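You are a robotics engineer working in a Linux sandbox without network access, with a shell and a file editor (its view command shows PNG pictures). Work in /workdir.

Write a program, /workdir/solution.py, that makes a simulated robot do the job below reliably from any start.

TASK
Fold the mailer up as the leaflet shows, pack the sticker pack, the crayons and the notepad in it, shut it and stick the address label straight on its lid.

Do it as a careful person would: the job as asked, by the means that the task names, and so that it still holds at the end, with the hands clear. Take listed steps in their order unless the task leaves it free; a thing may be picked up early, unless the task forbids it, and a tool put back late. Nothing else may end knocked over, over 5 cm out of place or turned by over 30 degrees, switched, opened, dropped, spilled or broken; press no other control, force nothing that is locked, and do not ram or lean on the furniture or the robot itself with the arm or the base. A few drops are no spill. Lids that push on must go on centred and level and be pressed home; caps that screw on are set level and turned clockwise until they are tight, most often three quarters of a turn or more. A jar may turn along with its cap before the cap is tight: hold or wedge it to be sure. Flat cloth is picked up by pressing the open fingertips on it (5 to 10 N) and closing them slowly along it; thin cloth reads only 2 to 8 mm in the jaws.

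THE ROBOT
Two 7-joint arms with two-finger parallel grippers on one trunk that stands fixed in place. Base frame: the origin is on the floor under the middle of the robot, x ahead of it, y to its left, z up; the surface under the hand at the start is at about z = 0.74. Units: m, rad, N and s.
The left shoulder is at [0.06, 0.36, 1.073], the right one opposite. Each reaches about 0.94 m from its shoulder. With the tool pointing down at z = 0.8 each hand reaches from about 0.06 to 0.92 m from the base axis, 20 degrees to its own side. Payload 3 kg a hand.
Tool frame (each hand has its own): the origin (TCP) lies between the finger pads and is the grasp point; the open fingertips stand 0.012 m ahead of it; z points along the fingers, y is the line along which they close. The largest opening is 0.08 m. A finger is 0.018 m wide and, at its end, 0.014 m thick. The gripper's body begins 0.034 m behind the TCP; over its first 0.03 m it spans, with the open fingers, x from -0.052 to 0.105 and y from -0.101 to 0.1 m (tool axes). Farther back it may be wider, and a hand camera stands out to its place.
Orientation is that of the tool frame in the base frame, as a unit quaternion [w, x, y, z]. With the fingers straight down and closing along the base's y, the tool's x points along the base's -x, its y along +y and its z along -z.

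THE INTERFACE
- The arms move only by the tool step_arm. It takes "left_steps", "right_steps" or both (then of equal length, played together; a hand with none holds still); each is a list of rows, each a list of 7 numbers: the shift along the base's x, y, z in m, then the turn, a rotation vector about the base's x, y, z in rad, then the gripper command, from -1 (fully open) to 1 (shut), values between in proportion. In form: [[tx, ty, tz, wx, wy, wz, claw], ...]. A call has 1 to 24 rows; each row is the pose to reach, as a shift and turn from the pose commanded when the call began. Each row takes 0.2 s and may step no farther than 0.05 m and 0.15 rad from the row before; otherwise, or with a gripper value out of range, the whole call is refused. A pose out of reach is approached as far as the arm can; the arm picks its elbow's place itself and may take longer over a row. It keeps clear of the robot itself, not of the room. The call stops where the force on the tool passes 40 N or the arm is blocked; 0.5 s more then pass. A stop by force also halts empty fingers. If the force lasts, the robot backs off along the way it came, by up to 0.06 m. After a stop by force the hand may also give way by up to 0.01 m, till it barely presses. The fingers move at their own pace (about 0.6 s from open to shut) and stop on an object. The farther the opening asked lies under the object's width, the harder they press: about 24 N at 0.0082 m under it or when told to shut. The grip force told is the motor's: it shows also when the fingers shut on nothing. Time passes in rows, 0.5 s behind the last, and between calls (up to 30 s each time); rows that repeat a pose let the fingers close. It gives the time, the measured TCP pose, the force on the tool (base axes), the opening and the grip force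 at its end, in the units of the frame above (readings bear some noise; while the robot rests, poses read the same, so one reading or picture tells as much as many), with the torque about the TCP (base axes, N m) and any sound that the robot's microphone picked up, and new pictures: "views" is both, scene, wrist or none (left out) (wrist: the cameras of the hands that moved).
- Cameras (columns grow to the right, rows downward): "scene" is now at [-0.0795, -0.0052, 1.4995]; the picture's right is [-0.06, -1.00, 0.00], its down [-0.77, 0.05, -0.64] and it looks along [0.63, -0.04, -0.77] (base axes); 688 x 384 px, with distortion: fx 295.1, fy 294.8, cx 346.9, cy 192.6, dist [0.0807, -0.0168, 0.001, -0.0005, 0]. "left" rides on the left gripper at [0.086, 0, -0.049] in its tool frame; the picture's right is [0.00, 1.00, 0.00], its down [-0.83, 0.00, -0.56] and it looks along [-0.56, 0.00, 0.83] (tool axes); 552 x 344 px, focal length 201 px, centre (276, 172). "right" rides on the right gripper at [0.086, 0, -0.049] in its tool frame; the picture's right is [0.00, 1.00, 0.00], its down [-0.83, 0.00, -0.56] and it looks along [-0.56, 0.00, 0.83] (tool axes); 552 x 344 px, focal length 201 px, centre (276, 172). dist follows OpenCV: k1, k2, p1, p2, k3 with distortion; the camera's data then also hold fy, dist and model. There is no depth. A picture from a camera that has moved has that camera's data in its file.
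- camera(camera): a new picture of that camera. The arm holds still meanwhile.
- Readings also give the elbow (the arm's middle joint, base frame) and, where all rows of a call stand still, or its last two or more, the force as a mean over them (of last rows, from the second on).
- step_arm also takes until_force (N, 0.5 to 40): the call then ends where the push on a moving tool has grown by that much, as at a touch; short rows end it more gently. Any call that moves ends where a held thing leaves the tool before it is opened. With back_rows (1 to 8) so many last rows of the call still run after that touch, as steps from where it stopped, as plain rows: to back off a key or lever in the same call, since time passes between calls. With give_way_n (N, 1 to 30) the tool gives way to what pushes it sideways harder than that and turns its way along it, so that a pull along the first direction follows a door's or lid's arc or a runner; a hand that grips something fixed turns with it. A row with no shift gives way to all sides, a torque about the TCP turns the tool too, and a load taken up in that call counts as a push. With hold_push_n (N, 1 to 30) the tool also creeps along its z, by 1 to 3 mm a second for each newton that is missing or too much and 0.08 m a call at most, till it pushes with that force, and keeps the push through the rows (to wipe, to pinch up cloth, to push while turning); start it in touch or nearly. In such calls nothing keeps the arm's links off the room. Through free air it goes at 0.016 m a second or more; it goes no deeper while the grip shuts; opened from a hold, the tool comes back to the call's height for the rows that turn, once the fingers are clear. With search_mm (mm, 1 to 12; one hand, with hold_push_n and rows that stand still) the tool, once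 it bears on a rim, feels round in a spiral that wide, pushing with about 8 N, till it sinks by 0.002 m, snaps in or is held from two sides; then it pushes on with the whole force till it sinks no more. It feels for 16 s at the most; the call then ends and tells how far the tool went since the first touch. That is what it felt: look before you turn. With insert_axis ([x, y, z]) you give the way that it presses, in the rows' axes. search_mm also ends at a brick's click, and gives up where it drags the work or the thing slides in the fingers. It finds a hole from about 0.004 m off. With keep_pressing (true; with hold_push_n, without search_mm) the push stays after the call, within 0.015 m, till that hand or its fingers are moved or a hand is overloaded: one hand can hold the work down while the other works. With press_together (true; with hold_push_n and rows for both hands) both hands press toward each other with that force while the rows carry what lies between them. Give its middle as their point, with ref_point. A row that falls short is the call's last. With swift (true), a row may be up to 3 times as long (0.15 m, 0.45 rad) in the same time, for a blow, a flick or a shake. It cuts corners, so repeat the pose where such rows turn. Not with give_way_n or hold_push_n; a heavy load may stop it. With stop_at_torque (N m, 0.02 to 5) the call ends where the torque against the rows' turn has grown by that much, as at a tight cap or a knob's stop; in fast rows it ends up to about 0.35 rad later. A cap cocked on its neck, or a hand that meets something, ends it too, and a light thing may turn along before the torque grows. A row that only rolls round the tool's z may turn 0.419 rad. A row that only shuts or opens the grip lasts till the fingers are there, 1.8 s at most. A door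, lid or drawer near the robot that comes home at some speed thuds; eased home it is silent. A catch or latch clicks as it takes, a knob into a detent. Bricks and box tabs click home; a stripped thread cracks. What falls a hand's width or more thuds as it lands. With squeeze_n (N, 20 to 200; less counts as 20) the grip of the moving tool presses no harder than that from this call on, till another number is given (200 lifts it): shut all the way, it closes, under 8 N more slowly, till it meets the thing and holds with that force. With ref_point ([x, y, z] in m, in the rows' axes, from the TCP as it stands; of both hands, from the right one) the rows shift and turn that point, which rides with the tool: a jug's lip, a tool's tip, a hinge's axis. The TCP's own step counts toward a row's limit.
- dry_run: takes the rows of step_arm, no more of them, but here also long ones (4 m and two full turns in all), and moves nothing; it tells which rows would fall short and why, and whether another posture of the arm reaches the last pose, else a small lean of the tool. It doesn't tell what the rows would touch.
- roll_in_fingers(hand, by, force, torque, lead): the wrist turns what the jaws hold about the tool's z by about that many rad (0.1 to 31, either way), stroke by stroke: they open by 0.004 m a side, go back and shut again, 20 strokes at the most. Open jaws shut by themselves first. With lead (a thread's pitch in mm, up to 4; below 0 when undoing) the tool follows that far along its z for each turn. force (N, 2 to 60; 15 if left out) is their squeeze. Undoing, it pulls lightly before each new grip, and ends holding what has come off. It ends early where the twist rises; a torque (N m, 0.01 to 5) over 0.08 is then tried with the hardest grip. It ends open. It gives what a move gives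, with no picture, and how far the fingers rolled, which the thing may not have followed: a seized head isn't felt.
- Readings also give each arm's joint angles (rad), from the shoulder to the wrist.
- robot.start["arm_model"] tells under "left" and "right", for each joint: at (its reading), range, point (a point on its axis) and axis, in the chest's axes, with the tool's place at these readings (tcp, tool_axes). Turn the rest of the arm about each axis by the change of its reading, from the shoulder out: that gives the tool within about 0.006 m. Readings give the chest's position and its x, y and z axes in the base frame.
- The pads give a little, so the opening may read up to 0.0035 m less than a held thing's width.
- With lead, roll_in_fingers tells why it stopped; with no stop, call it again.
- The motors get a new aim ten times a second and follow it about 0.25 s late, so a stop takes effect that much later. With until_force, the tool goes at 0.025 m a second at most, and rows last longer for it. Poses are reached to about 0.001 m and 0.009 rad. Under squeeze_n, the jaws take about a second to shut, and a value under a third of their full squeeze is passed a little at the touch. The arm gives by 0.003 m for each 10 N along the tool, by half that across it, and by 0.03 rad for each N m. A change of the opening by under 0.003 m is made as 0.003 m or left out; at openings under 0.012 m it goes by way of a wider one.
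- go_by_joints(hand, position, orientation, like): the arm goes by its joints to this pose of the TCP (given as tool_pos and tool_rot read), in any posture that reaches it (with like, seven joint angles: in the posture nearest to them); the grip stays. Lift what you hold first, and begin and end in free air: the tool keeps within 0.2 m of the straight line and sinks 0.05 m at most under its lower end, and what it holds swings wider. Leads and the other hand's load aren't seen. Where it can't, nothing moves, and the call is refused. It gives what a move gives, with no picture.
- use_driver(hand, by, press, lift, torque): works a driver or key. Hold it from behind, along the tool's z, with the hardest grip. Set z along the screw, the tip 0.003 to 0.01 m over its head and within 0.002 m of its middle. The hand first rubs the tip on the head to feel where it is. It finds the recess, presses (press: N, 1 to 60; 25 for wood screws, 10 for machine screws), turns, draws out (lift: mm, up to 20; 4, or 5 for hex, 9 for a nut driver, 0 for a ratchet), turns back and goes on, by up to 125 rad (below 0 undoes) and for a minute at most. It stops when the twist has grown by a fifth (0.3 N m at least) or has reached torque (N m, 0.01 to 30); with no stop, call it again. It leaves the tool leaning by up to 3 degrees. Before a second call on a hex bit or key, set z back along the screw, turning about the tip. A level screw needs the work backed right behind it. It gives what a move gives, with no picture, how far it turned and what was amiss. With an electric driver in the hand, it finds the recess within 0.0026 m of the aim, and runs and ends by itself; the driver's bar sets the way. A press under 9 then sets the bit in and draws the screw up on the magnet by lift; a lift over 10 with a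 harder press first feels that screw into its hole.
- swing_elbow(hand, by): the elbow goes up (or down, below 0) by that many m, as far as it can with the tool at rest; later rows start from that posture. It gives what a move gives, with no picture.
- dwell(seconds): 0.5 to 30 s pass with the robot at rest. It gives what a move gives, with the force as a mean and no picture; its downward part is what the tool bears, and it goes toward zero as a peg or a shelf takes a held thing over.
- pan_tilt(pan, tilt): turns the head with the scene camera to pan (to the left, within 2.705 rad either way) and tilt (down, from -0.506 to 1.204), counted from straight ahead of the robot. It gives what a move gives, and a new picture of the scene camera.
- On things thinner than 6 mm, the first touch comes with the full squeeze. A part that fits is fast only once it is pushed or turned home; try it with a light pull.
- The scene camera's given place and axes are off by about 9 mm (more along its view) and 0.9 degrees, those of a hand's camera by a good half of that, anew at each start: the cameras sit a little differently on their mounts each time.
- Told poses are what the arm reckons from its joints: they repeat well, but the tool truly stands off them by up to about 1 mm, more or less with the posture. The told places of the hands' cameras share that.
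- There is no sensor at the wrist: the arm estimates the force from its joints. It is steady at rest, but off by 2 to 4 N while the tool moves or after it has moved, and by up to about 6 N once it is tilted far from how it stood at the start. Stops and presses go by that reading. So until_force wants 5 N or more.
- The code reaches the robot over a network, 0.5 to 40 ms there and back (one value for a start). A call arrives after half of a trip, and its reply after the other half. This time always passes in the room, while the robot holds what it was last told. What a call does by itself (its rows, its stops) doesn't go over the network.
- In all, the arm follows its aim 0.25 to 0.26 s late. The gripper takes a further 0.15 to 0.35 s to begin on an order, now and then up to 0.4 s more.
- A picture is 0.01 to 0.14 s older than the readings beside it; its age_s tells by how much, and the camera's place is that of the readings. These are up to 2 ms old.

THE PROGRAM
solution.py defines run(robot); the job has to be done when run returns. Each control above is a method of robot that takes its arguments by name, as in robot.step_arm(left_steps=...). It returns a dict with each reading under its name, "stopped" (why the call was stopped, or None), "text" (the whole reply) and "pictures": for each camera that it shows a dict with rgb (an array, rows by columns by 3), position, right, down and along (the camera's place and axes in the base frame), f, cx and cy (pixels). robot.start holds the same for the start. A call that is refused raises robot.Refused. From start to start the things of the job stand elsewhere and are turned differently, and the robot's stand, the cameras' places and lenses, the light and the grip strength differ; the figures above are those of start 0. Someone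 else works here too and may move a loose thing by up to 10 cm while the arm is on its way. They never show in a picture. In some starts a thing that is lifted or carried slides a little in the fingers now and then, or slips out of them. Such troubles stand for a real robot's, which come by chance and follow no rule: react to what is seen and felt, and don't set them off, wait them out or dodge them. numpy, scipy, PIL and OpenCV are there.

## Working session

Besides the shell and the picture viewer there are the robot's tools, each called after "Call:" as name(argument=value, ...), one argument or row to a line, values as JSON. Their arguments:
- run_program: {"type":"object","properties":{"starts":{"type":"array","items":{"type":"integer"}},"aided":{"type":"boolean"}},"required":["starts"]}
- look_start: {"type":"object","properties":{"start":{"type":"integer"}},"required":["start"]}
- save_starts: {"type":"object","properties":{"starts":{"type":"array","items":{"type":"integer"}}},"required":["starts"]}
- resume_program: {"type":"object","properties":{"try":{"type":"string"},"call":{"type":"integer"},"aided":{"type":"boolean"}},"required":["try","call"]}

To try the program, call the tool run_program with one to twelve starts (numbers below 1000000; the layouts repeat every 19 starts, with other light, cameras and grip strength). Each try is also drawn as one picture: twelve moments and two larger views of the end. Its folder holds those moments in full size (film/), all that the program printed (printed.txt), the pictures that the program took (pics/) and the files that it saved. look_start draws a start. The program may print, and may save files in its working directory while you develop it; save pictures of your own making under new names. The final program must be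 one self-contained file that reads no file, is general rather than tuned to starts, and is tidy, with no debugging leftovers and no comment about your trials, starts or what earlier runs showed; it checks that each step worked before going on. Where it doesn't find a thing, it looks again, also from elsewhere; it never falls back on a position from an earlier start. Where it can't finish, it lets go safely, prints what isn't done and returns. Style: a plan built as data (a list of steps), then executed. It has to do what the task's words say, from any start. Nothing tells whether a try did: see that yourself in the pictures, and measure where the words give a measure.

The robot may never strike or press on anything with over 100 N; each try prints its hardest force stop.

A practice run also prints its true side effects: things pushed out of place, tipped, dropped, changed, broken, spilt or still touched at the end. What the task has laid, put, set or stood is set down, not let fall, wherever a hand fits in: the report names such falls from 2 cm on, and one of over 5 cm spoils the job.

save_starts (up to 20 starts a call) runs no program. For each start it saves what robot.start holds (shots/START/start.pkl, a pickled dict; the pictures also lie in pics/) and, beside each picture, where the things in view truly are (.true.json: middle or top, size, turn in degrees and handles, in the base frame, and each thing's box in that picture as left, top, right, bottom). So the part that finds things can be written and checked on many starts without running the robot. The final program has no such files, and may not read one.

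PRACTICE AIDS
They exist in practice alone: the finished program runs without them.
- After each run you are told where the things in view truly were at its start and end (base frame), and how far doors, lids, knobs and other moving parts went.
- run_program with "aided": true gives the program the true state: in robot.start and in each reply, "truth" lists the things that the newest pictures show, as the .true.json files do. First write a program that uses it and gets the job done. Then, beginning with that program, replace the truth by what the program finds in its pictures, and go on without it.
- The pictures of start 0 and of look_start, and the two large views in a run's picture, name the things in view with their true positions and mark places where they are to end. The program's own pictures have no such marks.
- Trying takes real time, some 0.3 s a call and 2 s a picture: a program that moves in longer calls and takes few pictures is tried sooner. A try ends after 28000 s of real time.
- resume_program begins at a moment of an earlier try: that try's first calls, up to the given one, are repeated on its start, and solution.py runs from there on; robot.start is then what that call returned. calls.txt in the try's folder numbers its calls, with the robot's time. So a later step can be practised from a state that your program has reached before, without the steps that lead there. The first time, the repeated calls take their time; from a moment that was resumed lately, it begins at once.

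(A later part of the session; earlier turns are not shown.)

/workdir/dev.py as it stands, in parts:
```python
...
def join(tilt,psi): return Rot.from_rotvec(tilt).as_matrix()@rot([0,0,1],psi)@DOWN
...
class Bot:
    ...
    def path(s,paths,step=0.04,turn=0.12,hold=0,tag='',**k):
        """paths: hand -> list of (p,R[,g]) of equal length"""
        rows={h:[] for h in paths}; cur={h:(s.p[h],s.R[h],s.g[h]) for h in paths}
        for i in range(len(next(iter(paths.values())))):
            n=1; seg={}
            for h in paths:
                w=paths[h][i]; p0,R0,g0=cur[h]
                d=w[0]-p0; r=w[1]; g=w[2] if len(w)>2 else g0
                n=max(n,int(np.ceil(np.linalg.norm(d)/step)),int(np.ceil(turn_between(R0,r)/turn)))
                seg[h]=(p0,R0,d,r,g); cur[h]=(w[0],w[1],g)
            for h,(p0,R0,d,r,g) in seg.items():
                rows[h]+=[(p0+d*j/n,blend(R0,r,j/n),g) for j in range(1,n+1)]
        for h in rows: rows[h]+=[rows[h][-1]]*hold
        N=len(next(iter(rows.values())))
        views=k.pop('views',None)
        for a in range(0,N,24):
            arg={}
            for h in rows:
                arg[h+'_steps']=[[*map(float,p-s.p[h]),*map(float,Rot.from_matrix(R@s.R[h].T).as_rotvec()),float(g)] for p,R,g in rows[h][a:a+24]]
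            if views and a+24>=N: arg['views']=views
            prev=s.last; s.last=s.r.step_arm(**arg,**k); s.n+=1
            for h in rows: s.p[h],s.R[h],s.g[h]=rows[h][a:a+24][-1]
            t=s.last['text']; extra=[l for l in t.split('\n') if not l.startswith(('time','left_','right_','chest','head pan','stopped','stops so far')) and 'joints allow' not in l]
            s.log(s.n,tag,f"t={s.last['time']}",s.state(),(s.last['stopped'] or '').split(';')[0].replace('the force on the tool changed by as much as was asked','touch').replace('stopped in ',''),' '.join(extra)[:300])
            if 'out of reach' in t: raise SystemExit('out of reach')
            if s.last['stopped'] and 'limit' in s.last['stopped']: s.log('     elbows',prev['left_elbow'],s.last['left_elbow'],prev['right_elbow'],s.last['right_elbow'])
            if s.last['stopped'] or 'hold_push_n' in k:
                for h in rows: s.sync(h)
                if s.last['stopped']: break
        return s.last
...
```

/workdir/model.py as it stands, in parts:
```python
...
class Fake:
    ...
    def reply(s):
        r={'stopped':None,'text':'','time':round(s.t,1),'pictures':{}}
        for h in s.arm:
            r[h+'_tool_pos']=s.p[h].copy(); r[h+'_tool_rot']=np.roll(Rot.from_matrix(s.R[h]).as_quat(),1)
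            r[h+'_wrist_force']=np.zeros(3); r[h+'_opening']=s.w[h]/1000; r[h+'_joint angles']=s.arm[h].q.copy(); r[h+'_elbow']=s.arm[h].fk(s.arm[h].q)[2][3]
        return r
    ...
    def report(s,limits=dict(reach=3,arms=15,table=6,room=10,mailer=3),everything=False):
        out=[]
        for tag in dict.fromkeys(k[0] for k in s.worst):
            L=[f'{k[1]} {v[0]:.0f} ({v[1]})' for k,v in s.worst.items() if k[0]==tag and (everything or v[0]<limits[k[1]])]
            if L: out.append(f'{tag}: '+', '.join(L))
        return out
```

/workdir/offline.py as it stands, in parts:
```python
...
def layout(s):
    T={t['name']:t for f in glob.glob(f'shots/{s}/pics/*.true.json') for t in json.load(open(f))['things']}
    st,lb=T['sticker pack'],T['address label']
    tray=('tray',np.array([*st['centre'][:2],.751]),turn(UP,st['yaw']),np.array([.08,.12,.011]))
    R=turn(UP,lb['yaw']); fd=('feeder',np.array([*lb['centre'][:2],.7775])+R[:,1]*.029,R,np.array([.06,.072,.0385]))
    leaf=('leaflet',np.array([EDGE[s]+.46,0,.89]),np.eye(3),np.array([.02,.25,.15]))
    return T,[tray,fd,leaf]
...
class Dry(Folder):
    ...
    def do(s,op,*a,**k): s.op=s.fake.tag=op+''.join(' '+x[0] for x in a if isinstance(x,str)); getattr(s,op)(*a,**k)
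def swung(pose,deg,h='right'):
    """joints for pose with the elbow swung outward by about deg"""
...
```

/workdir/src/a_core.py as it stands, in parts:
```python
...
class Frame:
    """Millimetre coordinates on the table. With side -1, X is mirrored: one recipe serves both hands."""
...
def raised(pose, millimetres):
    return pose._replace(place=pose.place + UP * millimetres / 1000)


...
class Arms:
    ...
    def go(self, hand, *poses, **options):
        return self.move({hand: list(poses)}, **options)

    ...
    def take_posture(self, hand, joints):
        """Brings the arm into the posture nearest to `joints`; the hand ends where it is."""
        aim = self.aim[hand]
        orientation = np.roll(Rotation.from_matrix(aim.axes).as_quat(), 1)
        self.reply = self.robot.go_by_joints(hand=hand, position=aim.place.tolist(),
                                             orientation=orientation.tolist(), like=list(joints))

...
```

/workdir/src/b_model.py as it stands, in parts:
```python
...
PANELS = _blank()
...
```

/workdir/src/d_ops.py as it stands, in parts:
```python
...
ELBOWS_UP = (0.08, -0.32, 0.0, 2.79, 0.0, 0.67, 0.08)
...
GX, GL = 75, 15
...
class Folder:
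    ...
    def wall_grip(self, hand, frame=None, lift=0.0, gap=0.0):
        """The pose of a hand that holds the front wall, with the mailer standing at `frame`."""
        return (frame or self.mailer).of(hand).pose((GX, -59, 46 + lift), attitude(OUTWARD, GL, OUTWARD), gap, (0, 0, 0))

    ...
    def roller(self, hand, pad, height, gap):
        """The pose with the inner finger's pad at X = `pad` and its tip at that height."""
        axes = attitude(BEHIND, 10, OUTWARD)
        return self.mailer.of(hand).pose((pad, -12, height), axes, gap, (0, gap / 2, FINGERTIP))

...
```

```bash
cd /workdir && cat src/b_model.py src/d_ops.py
```

```text
# ---------------------------------------------------------------- the blank

CARD = 3.0
Panel = namedtuple("Panel", "parent pivot outward outline")


def _flap(parent, pivot, outward, half_outline):
    """A flap that is symmetric about its middle; the outline is given as (along the crease, outward)."""
    outline = half_outline + [(-a, b) for a, b in reversed(half_outline)]
    across = heading(outward - 90)[:2]
    return Panel(parent, np.array(pivot), outward,
                 np.array([pivot + a * across + b * heading(outward)[:2] for a, b in outline]))


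def _blank():
    """The panels in the blank's frame: X to the right, Y toward the lid, origin in the middle of the base."""
    panels = {
        "base": Panel(None, np.zeros(2), 0, np.array([(98.3, -59), (98.3, 59), (-98.3, 59), (-98.3, -59)])),
        "front wall": _flap("base", (0, -59.0), -90, [(94.8, 0), (94.8, 58)]),
        "back wall": _flap("base", (0, 59.0), 90, [(94.8, 0), (94.8, 58.1)]),
        "lid": _flap("back wall", (0, 117.1), 90, [(87, 0), (87, 114.6)]),
        "tuck flap": _flap("lid", (0, 231.7), 90, [(82, 0), (82, 35), (70, 51)]),
    }
    ear = [(94.8, 62), (147, 62), (150, 65), (150, 99), (126, 112), (94.8, 115)]
    wing = [(87, 118), (100, 124), (115, 139), (128, 157), (136, 172), (136, 207), (87, 230)]
    for hand, s in SIDE.items():
        out = 90 - 90 * s
        panels.update({
            hand + " front ear": Panel("front wall", np.array([94.8 * s, -88]), out, np.array(ear) * (s, -1)),
            hand + " back ear": Panel("back wall", np.array([94.8 * s, 88]), out, np.array(ear) * (s, 1)),
            hand + " lid wing": Panel("lid", np.array([87.0 * s, 170]), out, np.array(wing) * (s, 1)),
            hand + " outer wall": _flap("base", (98.3 * s, 0), out, [(56, 0), (56, 58.1)]),
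            hand + " wall top": _flap(hand + " outer wall", (156.4 * s, 0), out, [(56, 0), (56, 6.7)]),
            hand + " inner wall": _flap(hand + " wall top", (163.1 * s, 0), out, [(54, 0), (54, 56)]),
        })
    return panels


PANELS = _blank()


def fold(angles):
    """For each panel the rotation and shift that take its flat coordinates to the folded ones."""
    placed = {}
    for name, panel in PANELS.items():
        if panel.parent is None:
            placed[name] = (np.eye(3), np.zeros(3))
            continue
        pivot = np.array([*panel.pivot, CARD / 2])
        own = turn(heading(panel.outward - 90), angles.get(name, 0.0))
        axes, shift = placed[panel.parent]
        placed[name] = (axes @ own, shift + axes @ (pivot - own @ pivot))
    return placed


# ---------------------------------------------------------------- folding

INWARD, AHEAD, OUTWARD, BEHIND = 180.0, 90.0, 0.0, 270.0     # bearings in a hand's own frame
ELBOWS_UP = (0.08, -0.32, 0.0, 2.79, 0.0, 0.67, 0.08)
ELBOWS_OUT = (1.19, -0.73, -1.19, 2.72, -0.86, 0.95, 0.71)
GX, GL = 75, 15
SET_TIME = 30.0             # s that a crease is held over-bent, so that it stays folded


def span(start, end, step):
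    return np.linspace(start, end, int(np.ceil(abs(end - start) / step)) + 1)


class Folder:
    """The hand movements of the job. `self.mailer` is the frame of the blank's base."""

    def __init__(self, robot):
        self.arms = Arms(robot)
        self.mailer = None
        self.bends = {}
        self.edge = None

    def parked(self, hand):
        return Frame((0.43, -0.33 * SIDE[hand], self.mailer.origin[2]), -90).pose((0, 0, 190), attitude(BEHIND))

    def park(self, *hands):
        self.arms.move({hand: [self.parked(hand)] for hand in hands or HANDS})

    def set_elbows(self, joints):
        for hand in HANDS:
            self.arms.take_posture(hand, joints)

    def press(self, hand, pose, newtons):
        """Sets the fingers down on the card at `pose` and leans on it."""
        self.arms.go(hand, raised(pose, 5))
        self.arms.go(hand, raised(pose, -GIVE * newtons), pace=4, rest=1)

    # -- sliding the flat blank

    def slide_blank(self, goal, reach=120.0):
        """One stroke of both hands, pressed on the blank, toward the goal frame."""
        arms, start = self.arms, self.mailer
        angle = np.clip(wrap(goal.yaw - start.yaw), -60, 60)
        bearing = start.yaw
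        def fingers(hand, share, height):
            frame = Frame(start.origin + (goal.origin - start.origin) * share, bearing + angle * share).of(hand)
            return frame.pose((reach, 0, height), attitude(OUTWARD, 12, OUTWARD))
        arms.move({hand: [fingers(hand, 0, 70), fingers(hand, 0, 9)] for hand in HANDS})
        arms.move({hand: [fingers(hand, 0, 1)] for hand in HANDS}, pace=3, rest=1)
        arms.move({hand: [fingers(hand, share, 1) for share in span(0, 1, 0.125)] for hand in HANDS}, pace=5)
        arms.move({hand: [fingers(hand, 1, 70)] for hand in HANDS})

    # -- the back wall

    def lid_shelf(self, hand, angle, aside=0.0):
        """The pose of an open hand whose lower finger carries the tuck flap, with the back wall bent by `angle`."""
        along = np.array([0, np.cos(np.radians(angle)), np.sin(np.radians(angle))])
        at = np.array([58 + aside, 59, -20]) + 205 * along
        return self.mailer.of(hand).pose(at, attitude(BEHIND, 48, OUTWARD), WIDEST, (0, -WIDEST / 2, FINGERTIP))

    def lid_pusher(self, hand, angle, aside=0.0, gap=0.0):
        """The pose of a finger behind the lid, with the back wall bent by `angle`."""
        radius = np.interp(angle, [90, 135], [200, 125])
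        axes = attitude(BEHIND, np.interp(angle, [90, 135], [42, 20]), np.interp(angle, [80, 125], [0, 90]))
        along, normal = (np.array([0, np.cos(a), np.sin(a)]) for a in np.radians([angle, angle + 90]))
        at = np.array([np.interp(angle, [80, 115], [58, 0]) + aside, 59, 1.5]) + radius * along - (1.5 + gap) * normal
        return self.mailer.of(hand).pose(at, axes, point=leading_corner(axes, normal))

    def hold_side_down(self, hand):
        holder = self.mailer.of(hand).pose((188, 0, CARD), attitude(OUTWARD), gap=70)
        self.arms.go(hand, raised(holder, 110))
        self.press(hand, holder, 16)

    def start_back_wall(self, hand):
        arms, helper = self.arms, OTHER[hand]
        frame = self.mailer.of(helper)
        tipper = frame.pose((20, -113, 0), attitude(BEHIND))
        beside = self.lid_shelf(hand, 17, 38)
        arms.move({helper: [raised(tipper, 70), raised(tipper, 9)], hand: [raised(beside, 70), beside]})
        arms.go(helper, raised(tipper, -4.0), pace=3, rest=2)
        self.note("seesaw")
        arms.go(hand, self.lid_shelf(hand, 17), pace=12)
        arms.go(helper, raised(tipper, 20), pace=5)
        on_base = frame.pose((20, -25, CARD), attitude(BEHIND))
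        arms.go(helper, raised(on_base, 40))
        self.note("hooked")
        self.press(helper, on_base, 15)
        arms.go(hand, *[self.lid_shelf(hand, a) for a in span(17, 60, 8)], pace=20, rest=2)
        self.note("stage 1")
        arms.go(hand, *[self.lid_shelf(hand, a) for a in span(60, 21, 8)], self.lid_shelf(hand, 21, 100), pace=20)
        arms.move({hand: [raised(self.lid_shelf(hand, 21, 100), 90), self.parked(hand)],
                   helper: [raised(on_base, 90), self.parked(helper)]})

    def raise_back_wall(self, hand):
        arms, rest = self.arms, self.bends["back wall"]
        beside = self.lid_pusher(hand, rest, 60, 24)
        arms.go(hand, raised(beside, 70), beside)
        arms.go(hand, self.lid_pusher(hand, rest, 0, 24), pace=12)
        arms.go(hand, *[self.lid_pusher(hand, a) for a in span(rest, 143, 8)], pace=20)
        self.note("deep")
        arms.wait(SET_TIME)
        self.note("held")
        arms.go(hand, *[self.lid_pusher(hand, a) for a in span(143, 72, 8)], pace=25)
        arms.go(hand, self.lid_pusher(hand, 72, 120), self.parked(hand))

    # -- the front wall

    def wall_pusher(self, hand, angle, gap=0.0):
        """The pose of a finger under the front wall, bent by `angle`."""
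        along, normal = (np.array([0, -np.cos(a), np.sin(a)]) for a in np.radians([angle, angle + 90]))
        axes = attitude(AHEAD, np.interp(angle, [0, 20], [30, 43]), BEHIND)
        at = np.array([35, -58, 1.5]) - (1.5 + gap) * normal
        at += 58 * along + 10 * axes[:, 2] if angle < 45 else 46 * along
        return self.mailer.of(hand).pose(at, axes, point=leading_corner(axes, normal))

    def raise_front_wall(self, hand):
        arms, helper = self.arms, OTHER[hand]
        holder = self.mailer.of(helper).pose((25, 15, CARD), attitude(BEHIND, 42, AHEAD), point=(-9, 0, FINGERTIP))
        under = self.wall_pusher(hand, -1, 2)
        before = under._replace(place=under.place - self.mailer.axes[:, 1] * 0.012)
        arms.move({hand: [raised(before, 70), before, under], helper: [raised(holder, 100), raised(holder, 30)]})
        self.press(helper, holder, 24)
        arms.go(hand, *[self.wall_pusher(hand, a) for a in span(0, 143, 10)], pace=12)
        self.note("deep")
        arms.wait(SET_TIME)
        self.note("held")
        arms.go(hand, *[self.wall_pusher(hand, a, 2) for a in span(143, 70, 10)], pace=20)
        arms.move({hand: [raised(self.wall_pusher(hand, 70, 10), 70), self.parked(hand)],
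                   helper: [raised(holder, 120), self.parked(helper)]})

    # -- the sides

    def wall_grip(self, hand, frame=None, lift=0.0, gap=0.0):
        """The pose of a hand that holds the front wall, with the mailer standing at `frame`."""
        return (frame or self.mailer).of(hand).pose((GX, -59, 46 + lift), attitude(OUTWARD, GL, OUTWARD), gap, (0, 0, 0))

    def take_front_wall(self, hand):
        arms = self.arms
        around = self.wall_grip(hand, gap=50)
        arms.go(hand, raised(around, 70), around)
        arms.grip(hand, 0)

    def carry(self, hand, goal):
        self.arms.go(hand, self.wall_grip(hand, lift=2), self.wall_grip(hand, goal, 2), self.wall_grip(hand, goal, -3), pace=12, swing=0.05)
        self.mailer = goal

    def let_go(self, hand):
        self.arms.go(hand, self.wall_grip(hand))
        self.arms.grip(hand, 40)
        self.arms.go(hand, self.wall_grip(hand, lift=80, gap=40))

    def ear_pusher(self, hand, end, angle, gap=0.0):
        """The pose of a finger behind the front (end -1) or back (end 1) ear, bent by `angle`."""
        along, normal = heading(-end * angle), heading(-end * (angle + 90))
        toward = np.interp(angle, [30, 80, 125], [0, -30, -90]) if end > 0 else -50
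        lean = np.interp(angle, [60, 125], [35, 0]) if end > 0 else 0
        axes = attitude(toward, lean, OUTWARD)
        radius = np.interp(angle, [0, 60], [50, 42])
        at = np.array([94.8, (62 if end > 0 else 59) * end, 36]) + radius * along - (1.5 + gap) * normal
        return self.mailer.of(hand).pose(at, axes, point=leading_corner(axes, normal))

    def fold_ear(self, hand, end):
        arms = self.arms
        behind = self.ear_pusher(hand, end, 0, 14)
        aside = behind._replace(place=behind.place + self.mailer.of(hand).axes[:, 0] * 0.025)
        arms.go(hand, raised(aside, 70), aside, behind)
        arms.go(hand, *[self.ear_pusher(hand, end, a) for a in span(0, 135, 15)], pace=12, rest=3)
        self.note("ear")
        arms.go(hand, *[self.ear_pusher(hand, end, a, 3) for a in span(135, 60, 15)], pace=20)
        clear = self.ear_pusher(hand, end, 55, 15)
        arms.go(hand, clear, raised(clear, 50))

    def side_pusher(self, hand, angle, lift=0.0, gap=0.0):
        """The pose of a finger under the whole side flap, bent by `angle`."""
        along, normal = (np.array([np.cos(a), 0, np.sin(a)]) for a in np.radians([angle, angle + 90]))
        axes = attitude(np.interp(angle, [50, 88], [0, -90]), np.interp(angle, [60, 90], [30, 10]), OUTWARD)
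        at = np.array([98.3, -15, 1.5 + lift]) - (1.5 + gap) * normal
        at += 120 * along + 14 * axes[:, 2] if angle < 60 else 106 * along
        return self.mailer.of(hand).pose(at, axes, point=leading_corner(axes, normal))

    def roller(self, hand, pad, height, gap):
        """The pose with the inner finger's pad at X = `pad` and its tip at that height."""
        axes = attitude(BEHIND, 10, OUTWARD)
        return self.mailer.of(hand).pose((pad, -12, height), axes, gap, (0, gap / 2, FINGERTIP))

    def raise_side(self, hand):
        arms, helper = self.arms, OTHER[hand]
        start = self.side_pusher(hand, 0, 48, 0)
        aside = start._replace(place=start.place + self.mailer.of(hand).axes[:, 0] * 0.035)
        arms.go(hand, raised(aside, 60), aside)
        arms.go(helper, self.wall_grip(helper, lift=70), pace=15, rest=1)
        self.note("lifted")
        arms.go(hand, start, pace=10)
        arms.move({helper: [self.wall_grip(helper, lift=lift) for lift in (45, 20, -3)],
                   hand: [self.side_pusher(hand, a, lift) for a, lift in ((9, 30), (17, 15), (26, 0))]}, pace=8)
        self.note("hooked")
        arms.go(hand, *[self.side_pusher(hand, a) for a in span(26, 88, 8)], pace=12)
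        self.note("up")

    def roll_side(self, hand):
        arms = self.arms
        arms.go(hand, self.roller(hand, 118, 106, 0))
        arms.go(hand, self.roller(hand, 118, 106, 42), rest=2)
        for pad, height in ((100, 104), (82, 94), (66, 78), (60, 62), (60, 45), (60, 22)):
            arms.go(hand, self.roller(hand, pad, height, 42), pace=6, rest=1)
            self.note("roll")
        for pad, gap in ((72, 30), (83, 18), (95, 0)):
            arms.go(hand, self.roller(hand, pad, 22, gap), pace=2, rest=2)
            self.note("clamp")
        arms.go(hand, self.roller(hand, 80, 22, 30), rest=3)
        arms.go(hand, self.roller(hand, 80, 110, 30))
        self.note("open")
```

```bash
cd /workdir && cat harness.py build.sh rr.sh offline.py model.py viz.py; cat tmp/p.py
```

```text
"""Practice only: logging, truth instead of vision, offline checks."""
import json,glob,sys
class Counting:
    def __init__(s,robot,log): s._r=robot; s.n=0; s._log=log; s.start=robot.start; s.Refused=robot.Refused
    def __getattr__(s,k):
        f=getattr(s._r,k)
        def g(**a):
            r=f(**a); s.n+=1; s._log(k,a,r); return r
        return g
class Aided:
    quiet=False; cams=('scene','left','right'); watch=()
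    def begin(s,robot,first=0):
        s.logf=open('log.txt','w'); s.arms.robot=Counting(robot,s.logcall); s.arms.robot.n=first; s.T={}; s.absorb(robot.start)
    def log(s,*a): print(*a,file=s.logf,flush=True)
    def state(s,r=None):
        old=s.arms.reply; s.arms.reply=r or old
        f=lambda v:','.join(f'{x:.0f}' for x in v); m=s.mailer or Frame([0,0,.74],-90)
        o=' | '.join(f"{h[0]} {f(m.local(s.arms.tip(h)))} F {f(s.arms.force(h)@m.axes)} o{s.arms.opening(h):.0f}" for h in HANDS)
        s.arms.reply=old; return o
    def logcall(s,k,a,r):
        t=r.get('text',''); extra=[l for l in t.split('\n') if l.strip() and not l.startswith(('time','left_','right_','chest','head pan','stopped','stops so far')) and 'joints allow' not in l and 'icture' not in l]
        if k in('camera','dry_run'): return
        if extra or r.get('stopped') or not s.quiet: s.log(s.arms.robot.n,f"t={r['time']:.0f}",s.state(r),(r.get('stopped') or '')[:70],' '.join(extra)[:200])
    def absorb(s,r):
        T=r.get('truth') or []
        if isinstance(T,dict): T=T.get('things',T)
        s.seen={t['name']:t for t in T}; s.T.update(s.seen)
    def note(s,tag,cams=None):
        seen={}
        for c in cams or s.cams: s.absorb(s.arms.robot.camera(camera=c)); seen.update(s.seen)
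        o=[]
        for n,t in seen.items():
            if 'now' in t and abs(t['now'])>1.4: o.append(f"{''.join(w[0] for w in n.split()[1:]).upper()}={t['now']:.0f}")
            elif (n=='mailer' or n in s.watch) and s.mailer: o.append(f"[{n} {np.round(s.mailer.local(t['centre'])).astype(int)} yaw {wrap(t['yaw']-s.mailer.yaw):.0f} tilt {t['tilt']}]" if 'yaw' in t else f"[{n} {np.round(s.mailer.local(t['centre']))}]")
        s.log(f'  #{s.arms.robot.n} {tag}:',' '.join(o),'|',s.state())
    def locate(s,tag='locate'):
        s.note(tag)
        m=s.T['mailer']; s.mailer=Frame([*m['centre'][:2],.74],m['yaw'])
        s.bends={n[7:]:t['now'] for n,t in s.T.items() if 'now' in t}
#!/bin/bash
# build.sh probe.py : sources + harness + a practice run()
cd /workdir; cat src/a_core.py src/b_model.py $(ls src/c_*.py 2>/dev/null) src/d_*.py harness.py $1 > solution.py; python3 -m py_compile solution.py
#!/bin/bash
# rr.sh pattern cols scale logskip
cd /workdir; python3 show.py - "${1:--}" ${2:-3} ${3:-0.8} ${5:-0} ${6:-999}; tail -n +${4:-1} $(ls -d runs/* | tail -1)/log.txt; date +%T
import sys,json,glob; sys.path.insert(0,'/workdir')
import model
exec(''.join(open(f).read() for f in ['src/a_core.py','src/b_model.py']+sorted(glob.glob('src/c_*.py'))+sorted(glob.glob('src/d_*.py'))))
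EDGE=[e-.008 for e in (.303,.418,.282,.295,.297,.248,.331,.333,.354,.291,.354,.325,.337,.398,.289,.242,.284,.279,.375)]
def layout(s):
    T={t['name']:t for f in glob.glob(f'shots/{s}/pics/*.true.json') for t in json.load(open(f))['things']}
    st,lb=T['sticker pack'],T['address label']
    tray=('tray',np.array([*st['centre'][:2],.751]),turn(UP,st['yaw']),np.array([.08,.12,.011]))
    R=turn(UP,lb['yaw']); fd=('feeder',np.array([*lb['centre'][:2],.7775])+R[:,1]*.029,R,np.array([.06,.072,.0385]))
    leaf=('leaflet',np.array([EDGE[s]+.46,0,.89]),np.eye(3),np.array([.02,.25,.15]))
    return T,[tray,fd,leaf]
def panel_boxes(frame,bends):
    out=[]; P=fold(bends)
    for n,p in PANELS.items():
        A,b=P[n]; L=[(p.outline.min(0),p.outline.max(0))]; g=np.sign(p.pivot[0])
        if 'wing' in n: L=[((87,165),(136,210)),((87,143),(122,218)),((87,125),(104,226))]
        if 'ear' in n: e=np.sign(p.pivot[1]); L=[((95,62*e),(150,102*e)),((95,62*e),(130,114*e))]
        for lo,hi in L:
            lo,hi=(np.array(v,float)*(g if len(L)>1 else 1,1) for v in (lo,hi))
            out.append(('m '+n,frame.world(A@np.array([*(lo+hi)/2,1.5])+b),frame.axes@A,np.array([*abs(hi-lo)/2,1.5])/1000))
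    return out
class Dry(Folder):
    def __init__(s,start):
        s.T,obst=layout(start); s.fake=model.Fake(start,obst); s.fake.edge=EDGE[start]
        Folder.__init__(s,s.fake); s.edge=EDGE[start]; m=s.T['mailer']; s.mailer=Frame([*m['centre'][:2],.74],m['yaw'])
        s.hide=(); s.fake.extra=lambda:[b for b in panel_boxes(s.mailer,s.bends) if b[0][2:] not in s.hide]
    def note(s,tag,cams=None): s.fake.tag=s.op+'>'+tag
    def locate(s,tag=''): pass
    def do(s,op,*a,**k): s.op=s.fake.tag=op+''.join(' '+x[0] for x in a if isinstance(x,str)); getattr(s,op)(*a,**k)
def swung(pose,deg,h='right'):
    """joints for pose with the elbow swung outward by about deg"""
    a=model.Arm(h); q,e=a.ik(pose.place,pose.axes,np.array(ELBOWS_UP),100)
    def ang(q):
        P=a.fk(q)[2]; u=P[4]-P[1]; u/=np.linalg.norm(u); up=UP-u*u[2]; up/=np.linalg.norm(up); out=np.cross(u,up)*SIDE[h]
        return np.degrees(np.arctan2((P[3]-P[1])@out,(P[3]-P[1])@up))
    for i in range(400):
        d=deg-ang(q)
        if abs(d)<.5: break
        t,T,P,A=a.fk(q); J=np.vstack([np.cross(A,t-P).T,A.T]); n=np.linalg.svd(J)[2][-1]
        n*=np.sign((ang(q+1e-3*n)-ang(q))*d); q,e=a.ik(pose.place,pose.axes,q+n*min(.05,abs(d)/100),3)
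    return q,a.fk(q)[2][3]
"""Offline stand-in for the robot: kinematics and clearances only."""
import numpy as np, pickle
from scipy.spatial.transform import Rotation as Rot
START=pickle.load(open('/workdir/shots/0/start.pkl','rb'))
CH=np.array([0,0,1.073])
def rodr(a,t):
    K=np.array([[0,-a[2],a[1]],[a[2],0,-a[0]],[-a[1],a[0],0]]); return np.eye(3)+np.sin(t)*K+(1-np.cos(t))*K@K
class Arm:
    def __init__(s,h):
        m=START['arm_model'][h]; s.h=h
        s.q0=np.array(m['at']); s.lim=np.array(m['range']); s.P=np.array(m['point'])+CH
        s.A=np.array(m['axis']); s.A/=np.linalg.norm(s.A,axis=1)[:,None]
        s.t=np.array(m['tcp'])+CH; s.T=Rot.from_matrix(np.array(m['tool_axes']).T).as_matrix(); s.q=s.q0.copy()
    def fk(s,q):
        R=np.eye(3); d=np.zeros(3); P=[];A=[]
        for i in range(7):
            p=R@s.P[i]+d; a=R@s.A[i]; P.append(p);A.append(a)
            Q=rodr(a,q[i]-s.q0[i]); R=Q@R; d=Q@(d-p)+p
        return R@s.t+d,R@s.T,np.array(P),np.array(A)
    def ik(s,p,R,q=None,n=40):
        q=(s.q if q is None else q).copy()
        for it in range(n):
            t,T,P,A=s.fk(q); e=np.r_[p-t,0.3*Rot.from_matrix(R@T.T).as_rotvec()]
            J=np.vstack([np.cross(A,t-P).T,0.3*A.T])
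            lo=q-s.lim[:,0]; hi=s.lim[:,1]-q
            push=np.clip(0.25-lo,0,1)-np.clip(0.25-hi,0,1)
            if np.linalg.norm(e)<2e-4 and it>=3: break
            w=np.ones(7)
            for k in range(3):
                Jw=J*w; Ji=Jw.T@np.linalg.inv(Jw@Jw.T+1e-5*np.eye(6))
                dq=w*(Ji@e)+(w*((np.eye(7)-Ji@Jw)@(push*0.4)) if it<6 else 0)
                bad=((q+dq<s.lim[:,0])|(q+dq>s.lim[:,1]))&(w>0)&(np.minimum(lo,hi)<1e-3)
                if not bad.any(): break
                w[bad]=0
            m=np.abs(dq).max()
            q=np.clip(q+dq*min(1,0.25/max(m,1e-9)),s.lim[:,0],s.lim[:,1])
        t,T,P,A=s.fk(q)
        return q,np.linalg.norm(np.r_[p-t,0.3*Rot.from_matrix(R@T.T).as_rotvec()])
    def capsules(s):
        t,T,P,A=s.fk(s.q); z=T[:,2]; tip=t+0.012*z
        y5=A[5]*(1 if s.h=='right' else -1); w=P[4]; f=A[4]*np.sign(A[4]@(w-P[3]))
        e5=w-0.384*f; j7=tip-0.219*z
        return [('upper',P[0],P[2],.075),('elbow',P[3]-.06*A[3],P[3]+.06*A[3],.062),('fore',e5,w-.22*f,.062),
                ('bar',w-.2*f+.04*y5,w+.09*y5,.04),('cap',w+.07*y5,w,.05),('l6',w,j7,.048),('j7',tip-.19*z,tip-.258*z,.045),('l7',tip-.155*z,tip-.16*z,.05)]
def hand_boxes(w):
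    """(name, centre, half) in the tool frame, m"""
    B=[('slab',(0,0,-46),(20,104,12)),('slab',(0,0,-88),(30,104,30)),('box',(-40,0,-73),(12,17,23)),('cam',(97,0,-73),(20,21,22)),('strut',(42,0,-98),(14,6,8)),('strut',(68,0,-86),(14,6,8))]
    for g in (1,-1): B+=[('finger',(0,g*(w/2+7),2),(9,7,10)),('finger',(0,g*(w/2+12),-21),(9,12,13))]
    return [(n,np.array(c)/1000,np.array(h)/1000) for n,c,h in B]
def box_points(c,h):
    g=[np.linspace(-a,a,max(2,int(2*a/0.012)+1)) for a in h]
    P=np.stack(np.meshgrid(*g,indexing='ij'),-1).reshape(-1,3); return c+P[(np.abs(np.abs(P)-h)<1e-9).sum(1)>=1]
_cache={}
def hand_points(w):
    k=int(round(w/4))*4
    if k not in _cache:
        L=[(n,box_points(c,h)) for n,c,h in hand_boxes(k)]
        _cache[k]=(np.vstack([p for n,p in L]),np.concatenate([[n]*len(p) for n,p in L]))
    return _cache[k]
def sd_box(P,c,h):
    d=np.abs(P-c)-h; return np.linalg.norm(np.maximum(d,0),axis=-1)+np.minimum(d.max(-1),0)
def sd_cap(P,a,b,r):
    u=b-a; t=np.clip((P-a)@u/(u@u),0,1); return np.linalg.norm(P-a-t[:,None]*u,axis=1)-r
class Fake:
    class Refused(Exception): pass
    def __init__(s,start=0,obstacles=()):
        st=pickle.load(open(f'/workdir/shots/{start}/start.pkl','rb')); s.start=st
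        s.arm={h:Arm(h) for h in ('left','right')}; s.w={h:80 for h in s.arm}; s.p={};s.R={}
        for h,a in s.arm.items():
            a.q=np.array(st[h+'_joint angles']); s.p[h],s.R[h]=a.fk(a.q)[:2]
        s.obst=list(obstacles)+[('stand',np.array([-.03,0,.64]),np.eye(3),np.array([.2,.6,.1]))]
        s.t=0; s.worst={}; s.tag=''; s.extra=None; s.trace=[]
    def cloud(s,h):
        P,n=hand_points(s.w[h]); P=P@s.R[h].T+s.p[h]; r=np.zeros(len(P)); caps=s.arm[h].capsules()
        C=np.vstack([np.linspace(a,b,6) for _,a,b,_ in caps])
        return np.vstack([P,C]),np.r_[r,np.repeat([c[3] for c in caps],6)],np.r_[n,np.repeat([c[0] for c in caps],6)],caps
    def note(s,kind,v,what):
        k=(s.tag,kind)
        if k not in s.worst or v<s.worst[k][0]: s.worst[k]=(v,what)
    def check(s,moved):
        C={h:s.cloud(h) for h in s.arm}
        P,r,n,_=C['left']; Q=(P-s.p['right'])@s.R['right']
        for name,d in [(m,sd_box(Q,c,h)) for m,c,h in hand_boxes(s.w['right'])]+[(m,sd_cap(P,a,b,q)) for m,a,b,q in C['right'][3]]:
            i=np.argmin(d-r); s.note('arms',1000*(d-r)[i],f'{n[i]}/{name}')
        for h in moved:
            P,r,n,_=C[h]; body=n!='finger'
            on=P[:,0]>s.edge; z=np.where(on&body,P[:,2]-r-.74,1); i=np.argmin(z); s.note('table',1000*z[i],f'{h[0]} {n[i]}')
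            for name,c,R,half in s.obst+(s.extra() if s.extra else []):
                d=sd_box((P-c)@R,0,half)-r
                if name.startswith('m '): d=np.where(body,d,1)
                if name=='stand': d=np.where((n=='upper'),1,d)
                i=np.argmin(d); s.note('mailer' if name.startswith('m ') else 'room',1000*d[i],f'{h[0]} {n[i]}/{name}')
    edge=0.24
    def reply(s):
        r={'stopped':None,'text':'','time':round(s.t,1),'pictures':{}}
        for h in s.arm:
            r[h+'_tool_pos']=s.p[h].copy(); r[h+'_tool_rot']=np.roll(Rot.from_matrix(s.R[h]).as_quat(),1)
            r[h+'_wrist_force']=np.zeros(3); r[h+'_opening']=s.w[h]/1000; r[h+'_joint angles']=s.arm[h].q.copy(); r[h+'_elbow']=s.arm[h].fk(s.arm[h].q)[2][3]
        return r
    def step_arm(s,left_steps=None,right_steps=None,**k):
        rows={h:r for h,r in (('left',left_steps),('right',right_steps)) if r}; base={h:(s.p[h],s.R[h]) for h in rows}
        for i in range(len(next(iter(rows.values())))):
            change=False
            for h,r in rows.items():
                if i and r[i]==r[i-1]: continue
                change=True
                s.p[h]=base[h][0]+r[i][:3]; s.R[h]=Rot.from_rotvec(r[i][3:6]).as_matrix()@base[h][1]; s.w[h]=(1-r[i][6])*40
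                a=s.arm[h]; a.q,e=a.ik(s.p[h],s.R[h]); m=np.minimum(a.q-a.lim[:,0],a.lim[:,1]-a.q)
                s.note('reach',np.degrees(m.min()) if e<1e-3 else -1000*e,f'{h[0]} j{m.argmin()+1}')
            if change: s.check(rows)
            s.t+=.2
        s.t+=.5; return s.reply()
    def go_by_joints(s,hand,position,orientation,like=None):
        a=s.arm[hand]; p=np.array(position); R=Rot.from_quat(np.roll(orientation,-1)).as_matrix()
        q,e=a.ik(p,R,np.array(like),200); q0=a.q.copy()
        for t in np.linspace(0,1,8)[1:]:
            a.q=q0+(q-q0)*t; s.p[hand],s.R[hand]=a.fk(a.q)[:2]; s.check([hand])
        s.p[hand],s.R[hand]=p,R; s.t+=3; return s.reply()
    def dwell(s,seconds): s.t+=seconds; return s.reply()
    def report(s,limits=dict(reach=3,arms=15,table=6,room=10,mailer=3),everything=False):
        out=[]
        for tag in dict.fromkeys(k[0] for k in s.worst):
            L=[f'{k[1]} {v[0]:.0f} ({v[1]})' for k,v in s.worst.items() if k[0]==tag and (everything or v[0]<limits[k[1]])]
            if L: out.append(f'{tag}: '+', '.join(L))
        return out
import cv2, json, numpy as np
def loadpic(base):
    c=json.load(open(base+'.json')); c={k:(np.array(v) if isinstance(v,list) else v) for k,v in c.items()}
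    c['rgb']=cv2.imread(base+'.png')[:,:,::-1].copy(); return c
def project(c,P):
    d=np.asarray(P,float)-c['position']; z=d@c['along']; x=d@c['right']/z; y=d@c['down']/z
    if 'dist' in c:
        k1,k2,p1,p2,k3=c['dist']; r=x*x+y*y; g=1+k1*r+k2*r*r+k3*r**3
        x,y=x*g+2*p1*x*y+p2*(r+2*x*x), y*g+p1*(r+2*y*y)+2*p2*x*y
    return np.stack([c['cx']+c['f']*x, c['cy']+c.get('fy',c['f'])*y],-1)
def rectify(c,o,yaw,xr,yr,res,z):
    xs=np.arange(xr[0],xr[1],res); ys=np.arange(yr[1],yr[0],-res)
    X,Y=np.meshgrid(xs,ys); ca,sa=np.cos(yaw),np.sin(yaw)
    P=np.stack([o[0]+ca*X-sa*Y,o[1]+sa*X+ca*Y,np.full_like(X,z)],-1)
    uv=project(c,P).astype(np.float32)
    return cv2.remap(c['rgb'],uv[...,0],uv[...,1],cv2.INTER_CUBIC)
def ray(c,uv):
    uv=np.asarray(uv,float); x=(uv[...,0]-c['cx'])/c['f']; y=(uv[...,1]-c['cy'])/c.get('fy',c['f'])
    if 'dist' in c:
        k1,k2,p1,p2,k3=c['dist']; x0,y0=x,y
        for _ in range(8):
            r=x*x+y*y; g=1+k1*r+k2*r*r+k3*r**3
            x,y=(x0-2*p1*x*y-p2*(r+2*x*x))/g,(y0-p1*(r+2*y*y)-2*p2*x*y)/g
    return x[...,None]*c['right']+y[...,None]*c['down']+c['along']
def back(c,uv,z):
    d=ray(c,uv); return c['position']+d*((z-c['position'][2])/d[...,2])[...,None]
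class J(Aided,Folder): pass
def run(robot):
    j=J(robot); j.begin(robot,98); a=j.arms; j.quiet=True
    j.locate('EARS')
    j.take_front_wall('right'); j.note('pinched')
    j.carry('right',Frame([.42,-.08,.74],-90)); j.note('carried')
    j.fold_ear('left',-1); j.fold_ear('left',1); j.note('ears')
    j.raise_side('left'); j.roll_side('left')
    j.let_go('right'); j.park(); j.locate('END')
```

View /workdir/start0/pics/000_scene.png

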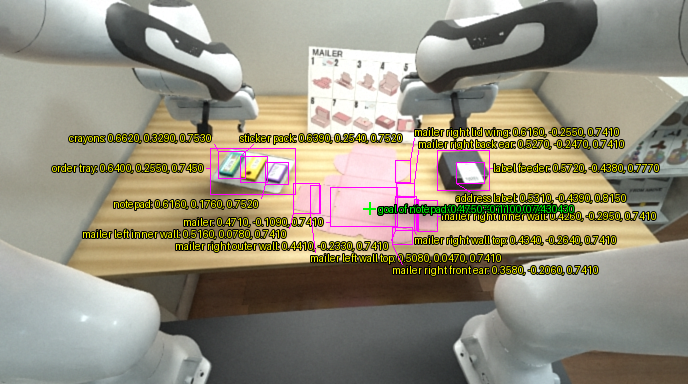

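```bash
cd /workdir && ls runs/031_start0 runs/031_start0/film | head -40; cat runs/031_start0/log.txt; cat show.py; nproc; free -g; python3 -c "
import json
d=json.load(open('shots/0/pics/000_scene.true.json'))
print(d.keys())
for t in d['things']: print(t)
"
```

```text
runs/031_start0:
calls.txt
film
film.png
log.txt
pics
printed.txt
solution.py

runs/031_start0/film:
00_40s.png
01_50s.png
02_64s.png
03_71s.png
04_109s.png
05_124s.png
06_168s.png
07_185s.png
08_195s.png
09_202s.png
10_213s.png
11_220s.png
  #101 EARS:  | l -330,430,190 F -0,1,1 o0 | r 330,430,190 F 1,-1,1 o0
  #106 pinched: [mailer [ 1 -1  2] yaw 0 tilt 0] FW=90 BW=76 | l -411,23,190 F -2,1,1 o0 | r 72,-59,34 F -1,-1,-0 o3
  #110 carried: [mailer [2 0 2] yaw 0 tilt 0] FW=90 BW=76 | l -410,10,190 F -1,1,1 o0 | r 72,-58,34 F -1,-1,8 o3
  #115 ear: [mailer [2 0 2] yaw 0 tilt 0] LFE=133 FW=90 BW=75 | l -75,-17,37 F -1,0,1 o0 | r 73,-58,34 F 2,-2,9 o3
  #122 ear: [mailer [3 1 1] yaw 0 tilt 0] LBE=124 LFE=70 FW=90 BW=76 | l -81,21,37 F -1,-0,-1 o0 | r 73,-58,34 F 3,0,7 o3
  #127 ears: [mailer [2 0 1] yaw 0 tilt 0] LBE=64 FW=90 LFE=70 | l -144,48,80 F -1,0,-2 o0 | r 73,-58,34 F 3,0,7 o3
128 t=220 l -204,10,87 F -1,0,-2 o0 | r 72,-58,34 F -0,1,2 o3 stopped in row 4 (left hand): the arm was blocked (forearm on somethin the left forearm leant on something, up to 64 N
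import sys,glob,os,cv2,numpy as np
# show.py [run] [pattern] [cols] [scale] [first] [last] : montage of a run's pictures, and its log
a=sys.argv[1:]+['']*7
runs=sorted(glob.glob('runs/*'))
run=runs[-1] if a[0] in('','-') else [r for r in runs if os.path.basename(r).startswith(a[0])][-1]
fs=[f for f in sorted(glob.glob(run+'/pics/*'+(a[1] if a[1]!='-' else '')+'*.png')) if '/000_' not in f]
cols=int(a[2] or 3); sc=float(a[3] or 1); fs=fs[int(a[4] or 0):int(a[5] or 999)]
ims=[]
for f in fs:
    i=cv2.imread(f)
    if 'scene' in f: i=cv2.resize(i[int(os.environ.get('Y0',70)):,int(os.environ.get('X0',210)):][:200,:321],(552,344),interpolation=cv2.INTER_CUBIC)
    else: i=i[::-1,::-1].copy()
    cv2.putText(i,os.path.basename(f)[:-4],(3,14),0,0.5,(0,0,255),1); ims.append(i)
if ims:
    while len(ims)%cols: ims.append(np.zeros_like(ims[0]))
    M=np.vstack([np.hstack(ims[i:i+cols]) for i in range(0,len(ims),cols)])
    cv2.imwrite('tmp/a.png',cv2.resize(M,None,fx=sc,fy=sc,interpolation=cv2.INTER_AREA if sc<1 else cv2.INTER_CUBIC))
else: cv2.imwrite("tmp/a.png",np.zeros((8,8,3),np.uint8))
print(run,len(fs))
2
               total        used        free      shared  buff/cache   available
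Mem:               3           0           3           0           0           3
Swap:              0           0           0
dict_keys(['time_s', 'things'])
{'name': 'mailer', 'centre': [0.471, -0.109, 0.741], 'size': [0.196, 0.118, 0.003], 'yaw': -103.0, 'tilt': 0, 'foot_top_z': [0.74, 0.743], 'box': [330, 187, 397, 226]}
{'name': 'sticker pack', 'centre': [0.639, 0.254, 0.752], 'size': [0.1, 0.05, 0.017], 'yaw': -17.0, 'tilt': 0, 'foot_top_z': [0.744, 0.761], 'box': [240, 156, 267, 182]}
{'name': 'mailer inside', 'top': [0.475, -0.11, 0.743], 'size': [0.152, 0.091], 'yaw': -103.0}
{'name': 'crayons', 'centre': [0.662, 0.329, 0.753], 'size': [0.098, 0.046, 0.018], 'yaw': -15.0, 'tilt': 0, 'foot_top_z': [0.744, 0.762], 'box': [218, 151, 245, 178]}
{'name': 'notepad', 'centre': [0.616, 0.176, 0.752], 'size': [0.076, 0.05, 0.016], 'yaw': -18.0, 'tilt': 0, 'foot_top_z': [0.744, 0.76], 'box': [265, 162, 288, 184]}
{'name': 'address label', 'centre': [0.531, -0.439, 0.815], 'size': [0.06, 0.085, 0.0], 'yaw': -89.0, 'tilt': 0, 'foot_top_z': [0.815, 0.815], 'box': [456, 162, 484, 183]}
{'name': 'order tray', 'centre': [0.64, 0.255, 0.745], 'size': [0.16, 0.24, 0.01], 'yaw': -17.0, 'tilt': 0, 'foot_top_z': [0.74, 0.75], 'box': [210, 148, 295, 194]}
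{'name': 'mailer left inner wall', 'centre': [0.516, 0.078, 0.741], 'handles': [[0.52, 0.098, 0.741]], 'moves': 'turns', 'axis': [0.97, -0.23, 0.0], 'pivot': [0.509, 0.05, 0.741], 'now': 0.0, 'shut_open': [90.0, 0.0], 'box': [293, 183, 319, 213]}
{'name': 'mailer right wall top', 'centre': [0.434, -0.264, 0.741], 'moves': 'turns', 'axis': [-0.97, 0.23, 0.0], 'pivot': [0.434, -0.261, 0.741], 'now': 0.0, 'shut_open': [90.0, 0.0], 'box': [414, 199, 418, 230]}
{'name': 'mailer right outer wall', 'centre': [0.441, -0.233, 0.741], 'moves': 'turns', 'axis': [-0.97, 0.23, 0.0], 'pivot': [0.448, -0.204, 0.741], 'now': -0.0, 'shut_open': [90.0, 0.0], 'box': [395, 196, 416, 230]}
{'name': 'mailer right back ear', 'centre': [0.527, -0.247, 0.741], 'handles': [[0.518, -0.266, 0.741]], 'moves': 'turns', 'axis': [-0.97, 0.23, 0.0], 'pivot': [0.535, -0.222, 0.741], 'now': 0.0, 'shut_open': [90.0, 0.0], 'box': [396, 183, 414, 197]}
{'name': 'mailer right inner wall', 'centre': [0.426, -0.295, 0.741], 'handles': [[0.421, -0.315, 0.741]], 'moves': 'turns', 'axis': [-0.97, 0.23, 0.0], 'pivot': [0.433, -0.267, 0.741], 'now': 0.0, 'shut_open': [90.0, 0.0], 'box': [417, 200, 437, 231]}
{'name': 'mailer left wall top', 'centre': [0.508, 0.047, 0.741], 'moves': 'turns', 'axis': [0.97, -0.23, 0.0], 'pivot': [0.507, 0.043, 0.741], 'now': 0.0, 'shut_open': [90.0, 0.0], 'box': [310, 185, 320, 213]}
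{'name': 'mailer right front ear', 'centre': [0.358, -0.206, 0.741], 'handles': [[0.357, -0.227, 0.741]], 'moves': 'turns', 'axis': [-0.97, 0.23, 0.0], 'pivot': [0.362, -0.18, 0.741], 'now': -0.0, 'shut_open': [90.0, 0.0], 'box': [392, 227, 412, 244]}
{'name': 'mailer right lid wing', 'centre': [0.616, -0.255, 0.741], 'handles': [[0.624, -0.277, 0.741]], 'moves': 'turns', 'axis': [-0.97, 0.23, 0.0], 'pivot': [0.619, -0.234, 0.741], 'now': 0.0, 'shut_open': [90.0, 0.0], 'box': [395, 160, 410, 182]}
{'name': 'label feeder', 'centre': [0.572, -0.438, 0.777], 'size': [0.12, 0.118, 0.075], 'yaw': -89.0, 'tilt': 0, 'foot_top_z': [0.74, 0.815], 'box': [437, 150, 489, 190]}
```

```bash
cd /workdir && python3 - <<'E'
import re
s=open('offline.py').read()
s=s.replace("    return T,[tray,fd,leaf]","    wall=('wall',np.array([.3,WALL[s]+.05,1.]),np.eye(3),np.array([2,.05,1.]))\n    return T,[tray,fd,leaf,wall]")
s=s.replace("def layout(s):","WALL=[.72,.82,.78,.77,.71,.64,.72,.69,.65,.73,.69,.68,.66,.86,.75,.64,.68,.66,.71]\ndef layout(s):")
open('offline.py','w').write(s)
s=open('src/d_ops.py').read()
s=s.replace("GX, GL = 75, 15","GX, GL = 78, 12")
open('src/d_ops.py','w').write(s)
E
cat > tmp/t.py <<'E'
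exec(open('offline.py').read())
for y,work,hold in ((-.08,'left','right'),(0.01,'right','left')):
  for sw,sh in ((0,0),(15,15),(15,30),(25,25),(30,30)):
    d=Dry(0); d.mailer=Frame([.42,y,.74],-90); d.bends={'front wall':90,'back wall':76}
    d.do('park'); d.do('set_elbows',ELBOWS_UP); d.fake.worst={}
    qh,eh=swung(raised(d.wall_grip(hold),70),sh,hold); qw,ew=swung(raised(d.roller(work,118,106,0),30),sw,work)
    d.arms.go(hold,raised(d.wall_grip(hold,gap=50),70)); d.arms.take_posture(hold,qh)
    d.do('take_front_wall',hold)
    d.arms.go(work,raised(d.roller(work,170,106,0),30)); d.arms.take_posture(work,qw)
    d.hide=tuple(n for n in PANELS if n.startswith(work) and 'wing' not in n)
    d.do('fold_ear',work,-1); d.do('fold_ear',work,1); d.do('raise_side',work); d.do('roll_side',work)
    print(work,sw,sh,np.round(qw,2),np.round(qh,2),np.round(d.fake.reply()['left_elbow'],2)); print('   '+'\n   '.join(d.fake.report()))
E
python3 tmp/t.py
```

```text
left 0 0 [0.63 0.08 0.11 2.56 0.31 0.4  0.46] [ 0.76 -0.07 -0.13  2.87  0.66  0.26 -1.56] [0.17 0.28 1.37]
   fold_ear l: arms -38 (bar/bar), room 5 (l cam/tray), mailer 2 (l box/m left lid wing)
   fold_ear l>ear: arms -36 (bar/bar)
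   roll_side l>clamp: arms 5 (slab/bar)
left 15 15 [-0.58  0.27  1.23  2.56 -0.29  0.4   0.89] [ 1.8  -0.26 -1.41  2.9  -0.29  0.21 -0.9 ] [0.21 0.32 1.36]
   take_front_wall r: reach 0 (r j1)
   fold_ear l: arms 13 (slab/box), room 5 (l cam/tray), mailer 2 (l box/m left lid wing)
   raise_side l>lifted: reach 0 (r j1)
left 15 30 [-0.58  0.27  1.23  2.56 -0.29  0.4   0.89] [ 1.88 -0.51 -1.64  2.83 -0.97  0.38 -0.42] [0.21 0.32 1.36]
   fold_ear l: arms 13 (slab/box), room 5 (l cam/tray), mailer 2 (l box/m left lid wing)
left 25 25 [-0.71  0.44  1.32  2.53 -0.65  0.48  1.14] [ 1.88 -0.43 -1.61  2.85 -0.82  0.31 -0.53] [0.25 0.36 1.34]
   fold_ear l: arms 13 (slab/box), room 5 (l cam/tray), mailer 2 (l box/m left lid wing)
left 30 30 [-0.75  0.53  1.35  2.52 -0.78  0.53  1.24] [ 1.88 -0.51 -1.64  2.83 -0.97  0.38 -0.42] [0.27 0.39 1.32]
   fold_ear l: arms 13 (slab/box), room 5 (l cam/tray), mailer 2 (l box/m left lid wing)
right 0 0 [ 0.42 -0.02  0.2   2.69  0.38  0.4   0.28] [ 0.85  0.03 -0.06  2.76  0.63  0.25 -1.39] [0.18 0.23 1.35]
   fold_ear r: arms -30 (bar/bar), mailer 2 (r box/m right lid wing)
   fold_ear r>ear: arms -30 (bar/bar)
right 15 15 [ 2.04 -0.25 -1.53  2.69 -0.27  0.38  0.74] [-0.8   0.26  1.37  2.78 -0.36  0.21 -0.68] [0.24 0.32 1.34]
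   fold_ear r: arms 14 (box/slab), mailer 2 (r box/m right lid wing)
right 15 30 [ 2.04 -0.25 -1.53  2.69 -0.27  0.38  0.74] [-0.91  0.53  1.36  2.71 -0.99  0.39 -0.23] [0.28 0.38 1.31]
   fold_ear r: arms 14 (box/slab), mailer 2 (r box/m right lid wing)
right 25 25 [ 2.06 -0.43 -1.61  2.66 -0.64  0.46  1.01] [-0.88  0.44  1.35  2.73 -0.84  0.32 -0.33] [0.27 0.36 1.33]
   fold_ear r: arms 14 (box/slab), mailer 2 (r box/m right lid wing)
right 30 30 [ 2.06 -0.52 -1.63  2.65 -0.78  0.52  1.1 ] [-0.91  0.53  1.36  2.71 -0.99  0.39 -0.23] [0.28 0.38 1.31]
   fold_ear r: arms 14 (box/slab), mailer 2 (r box/m right lid wing)
```

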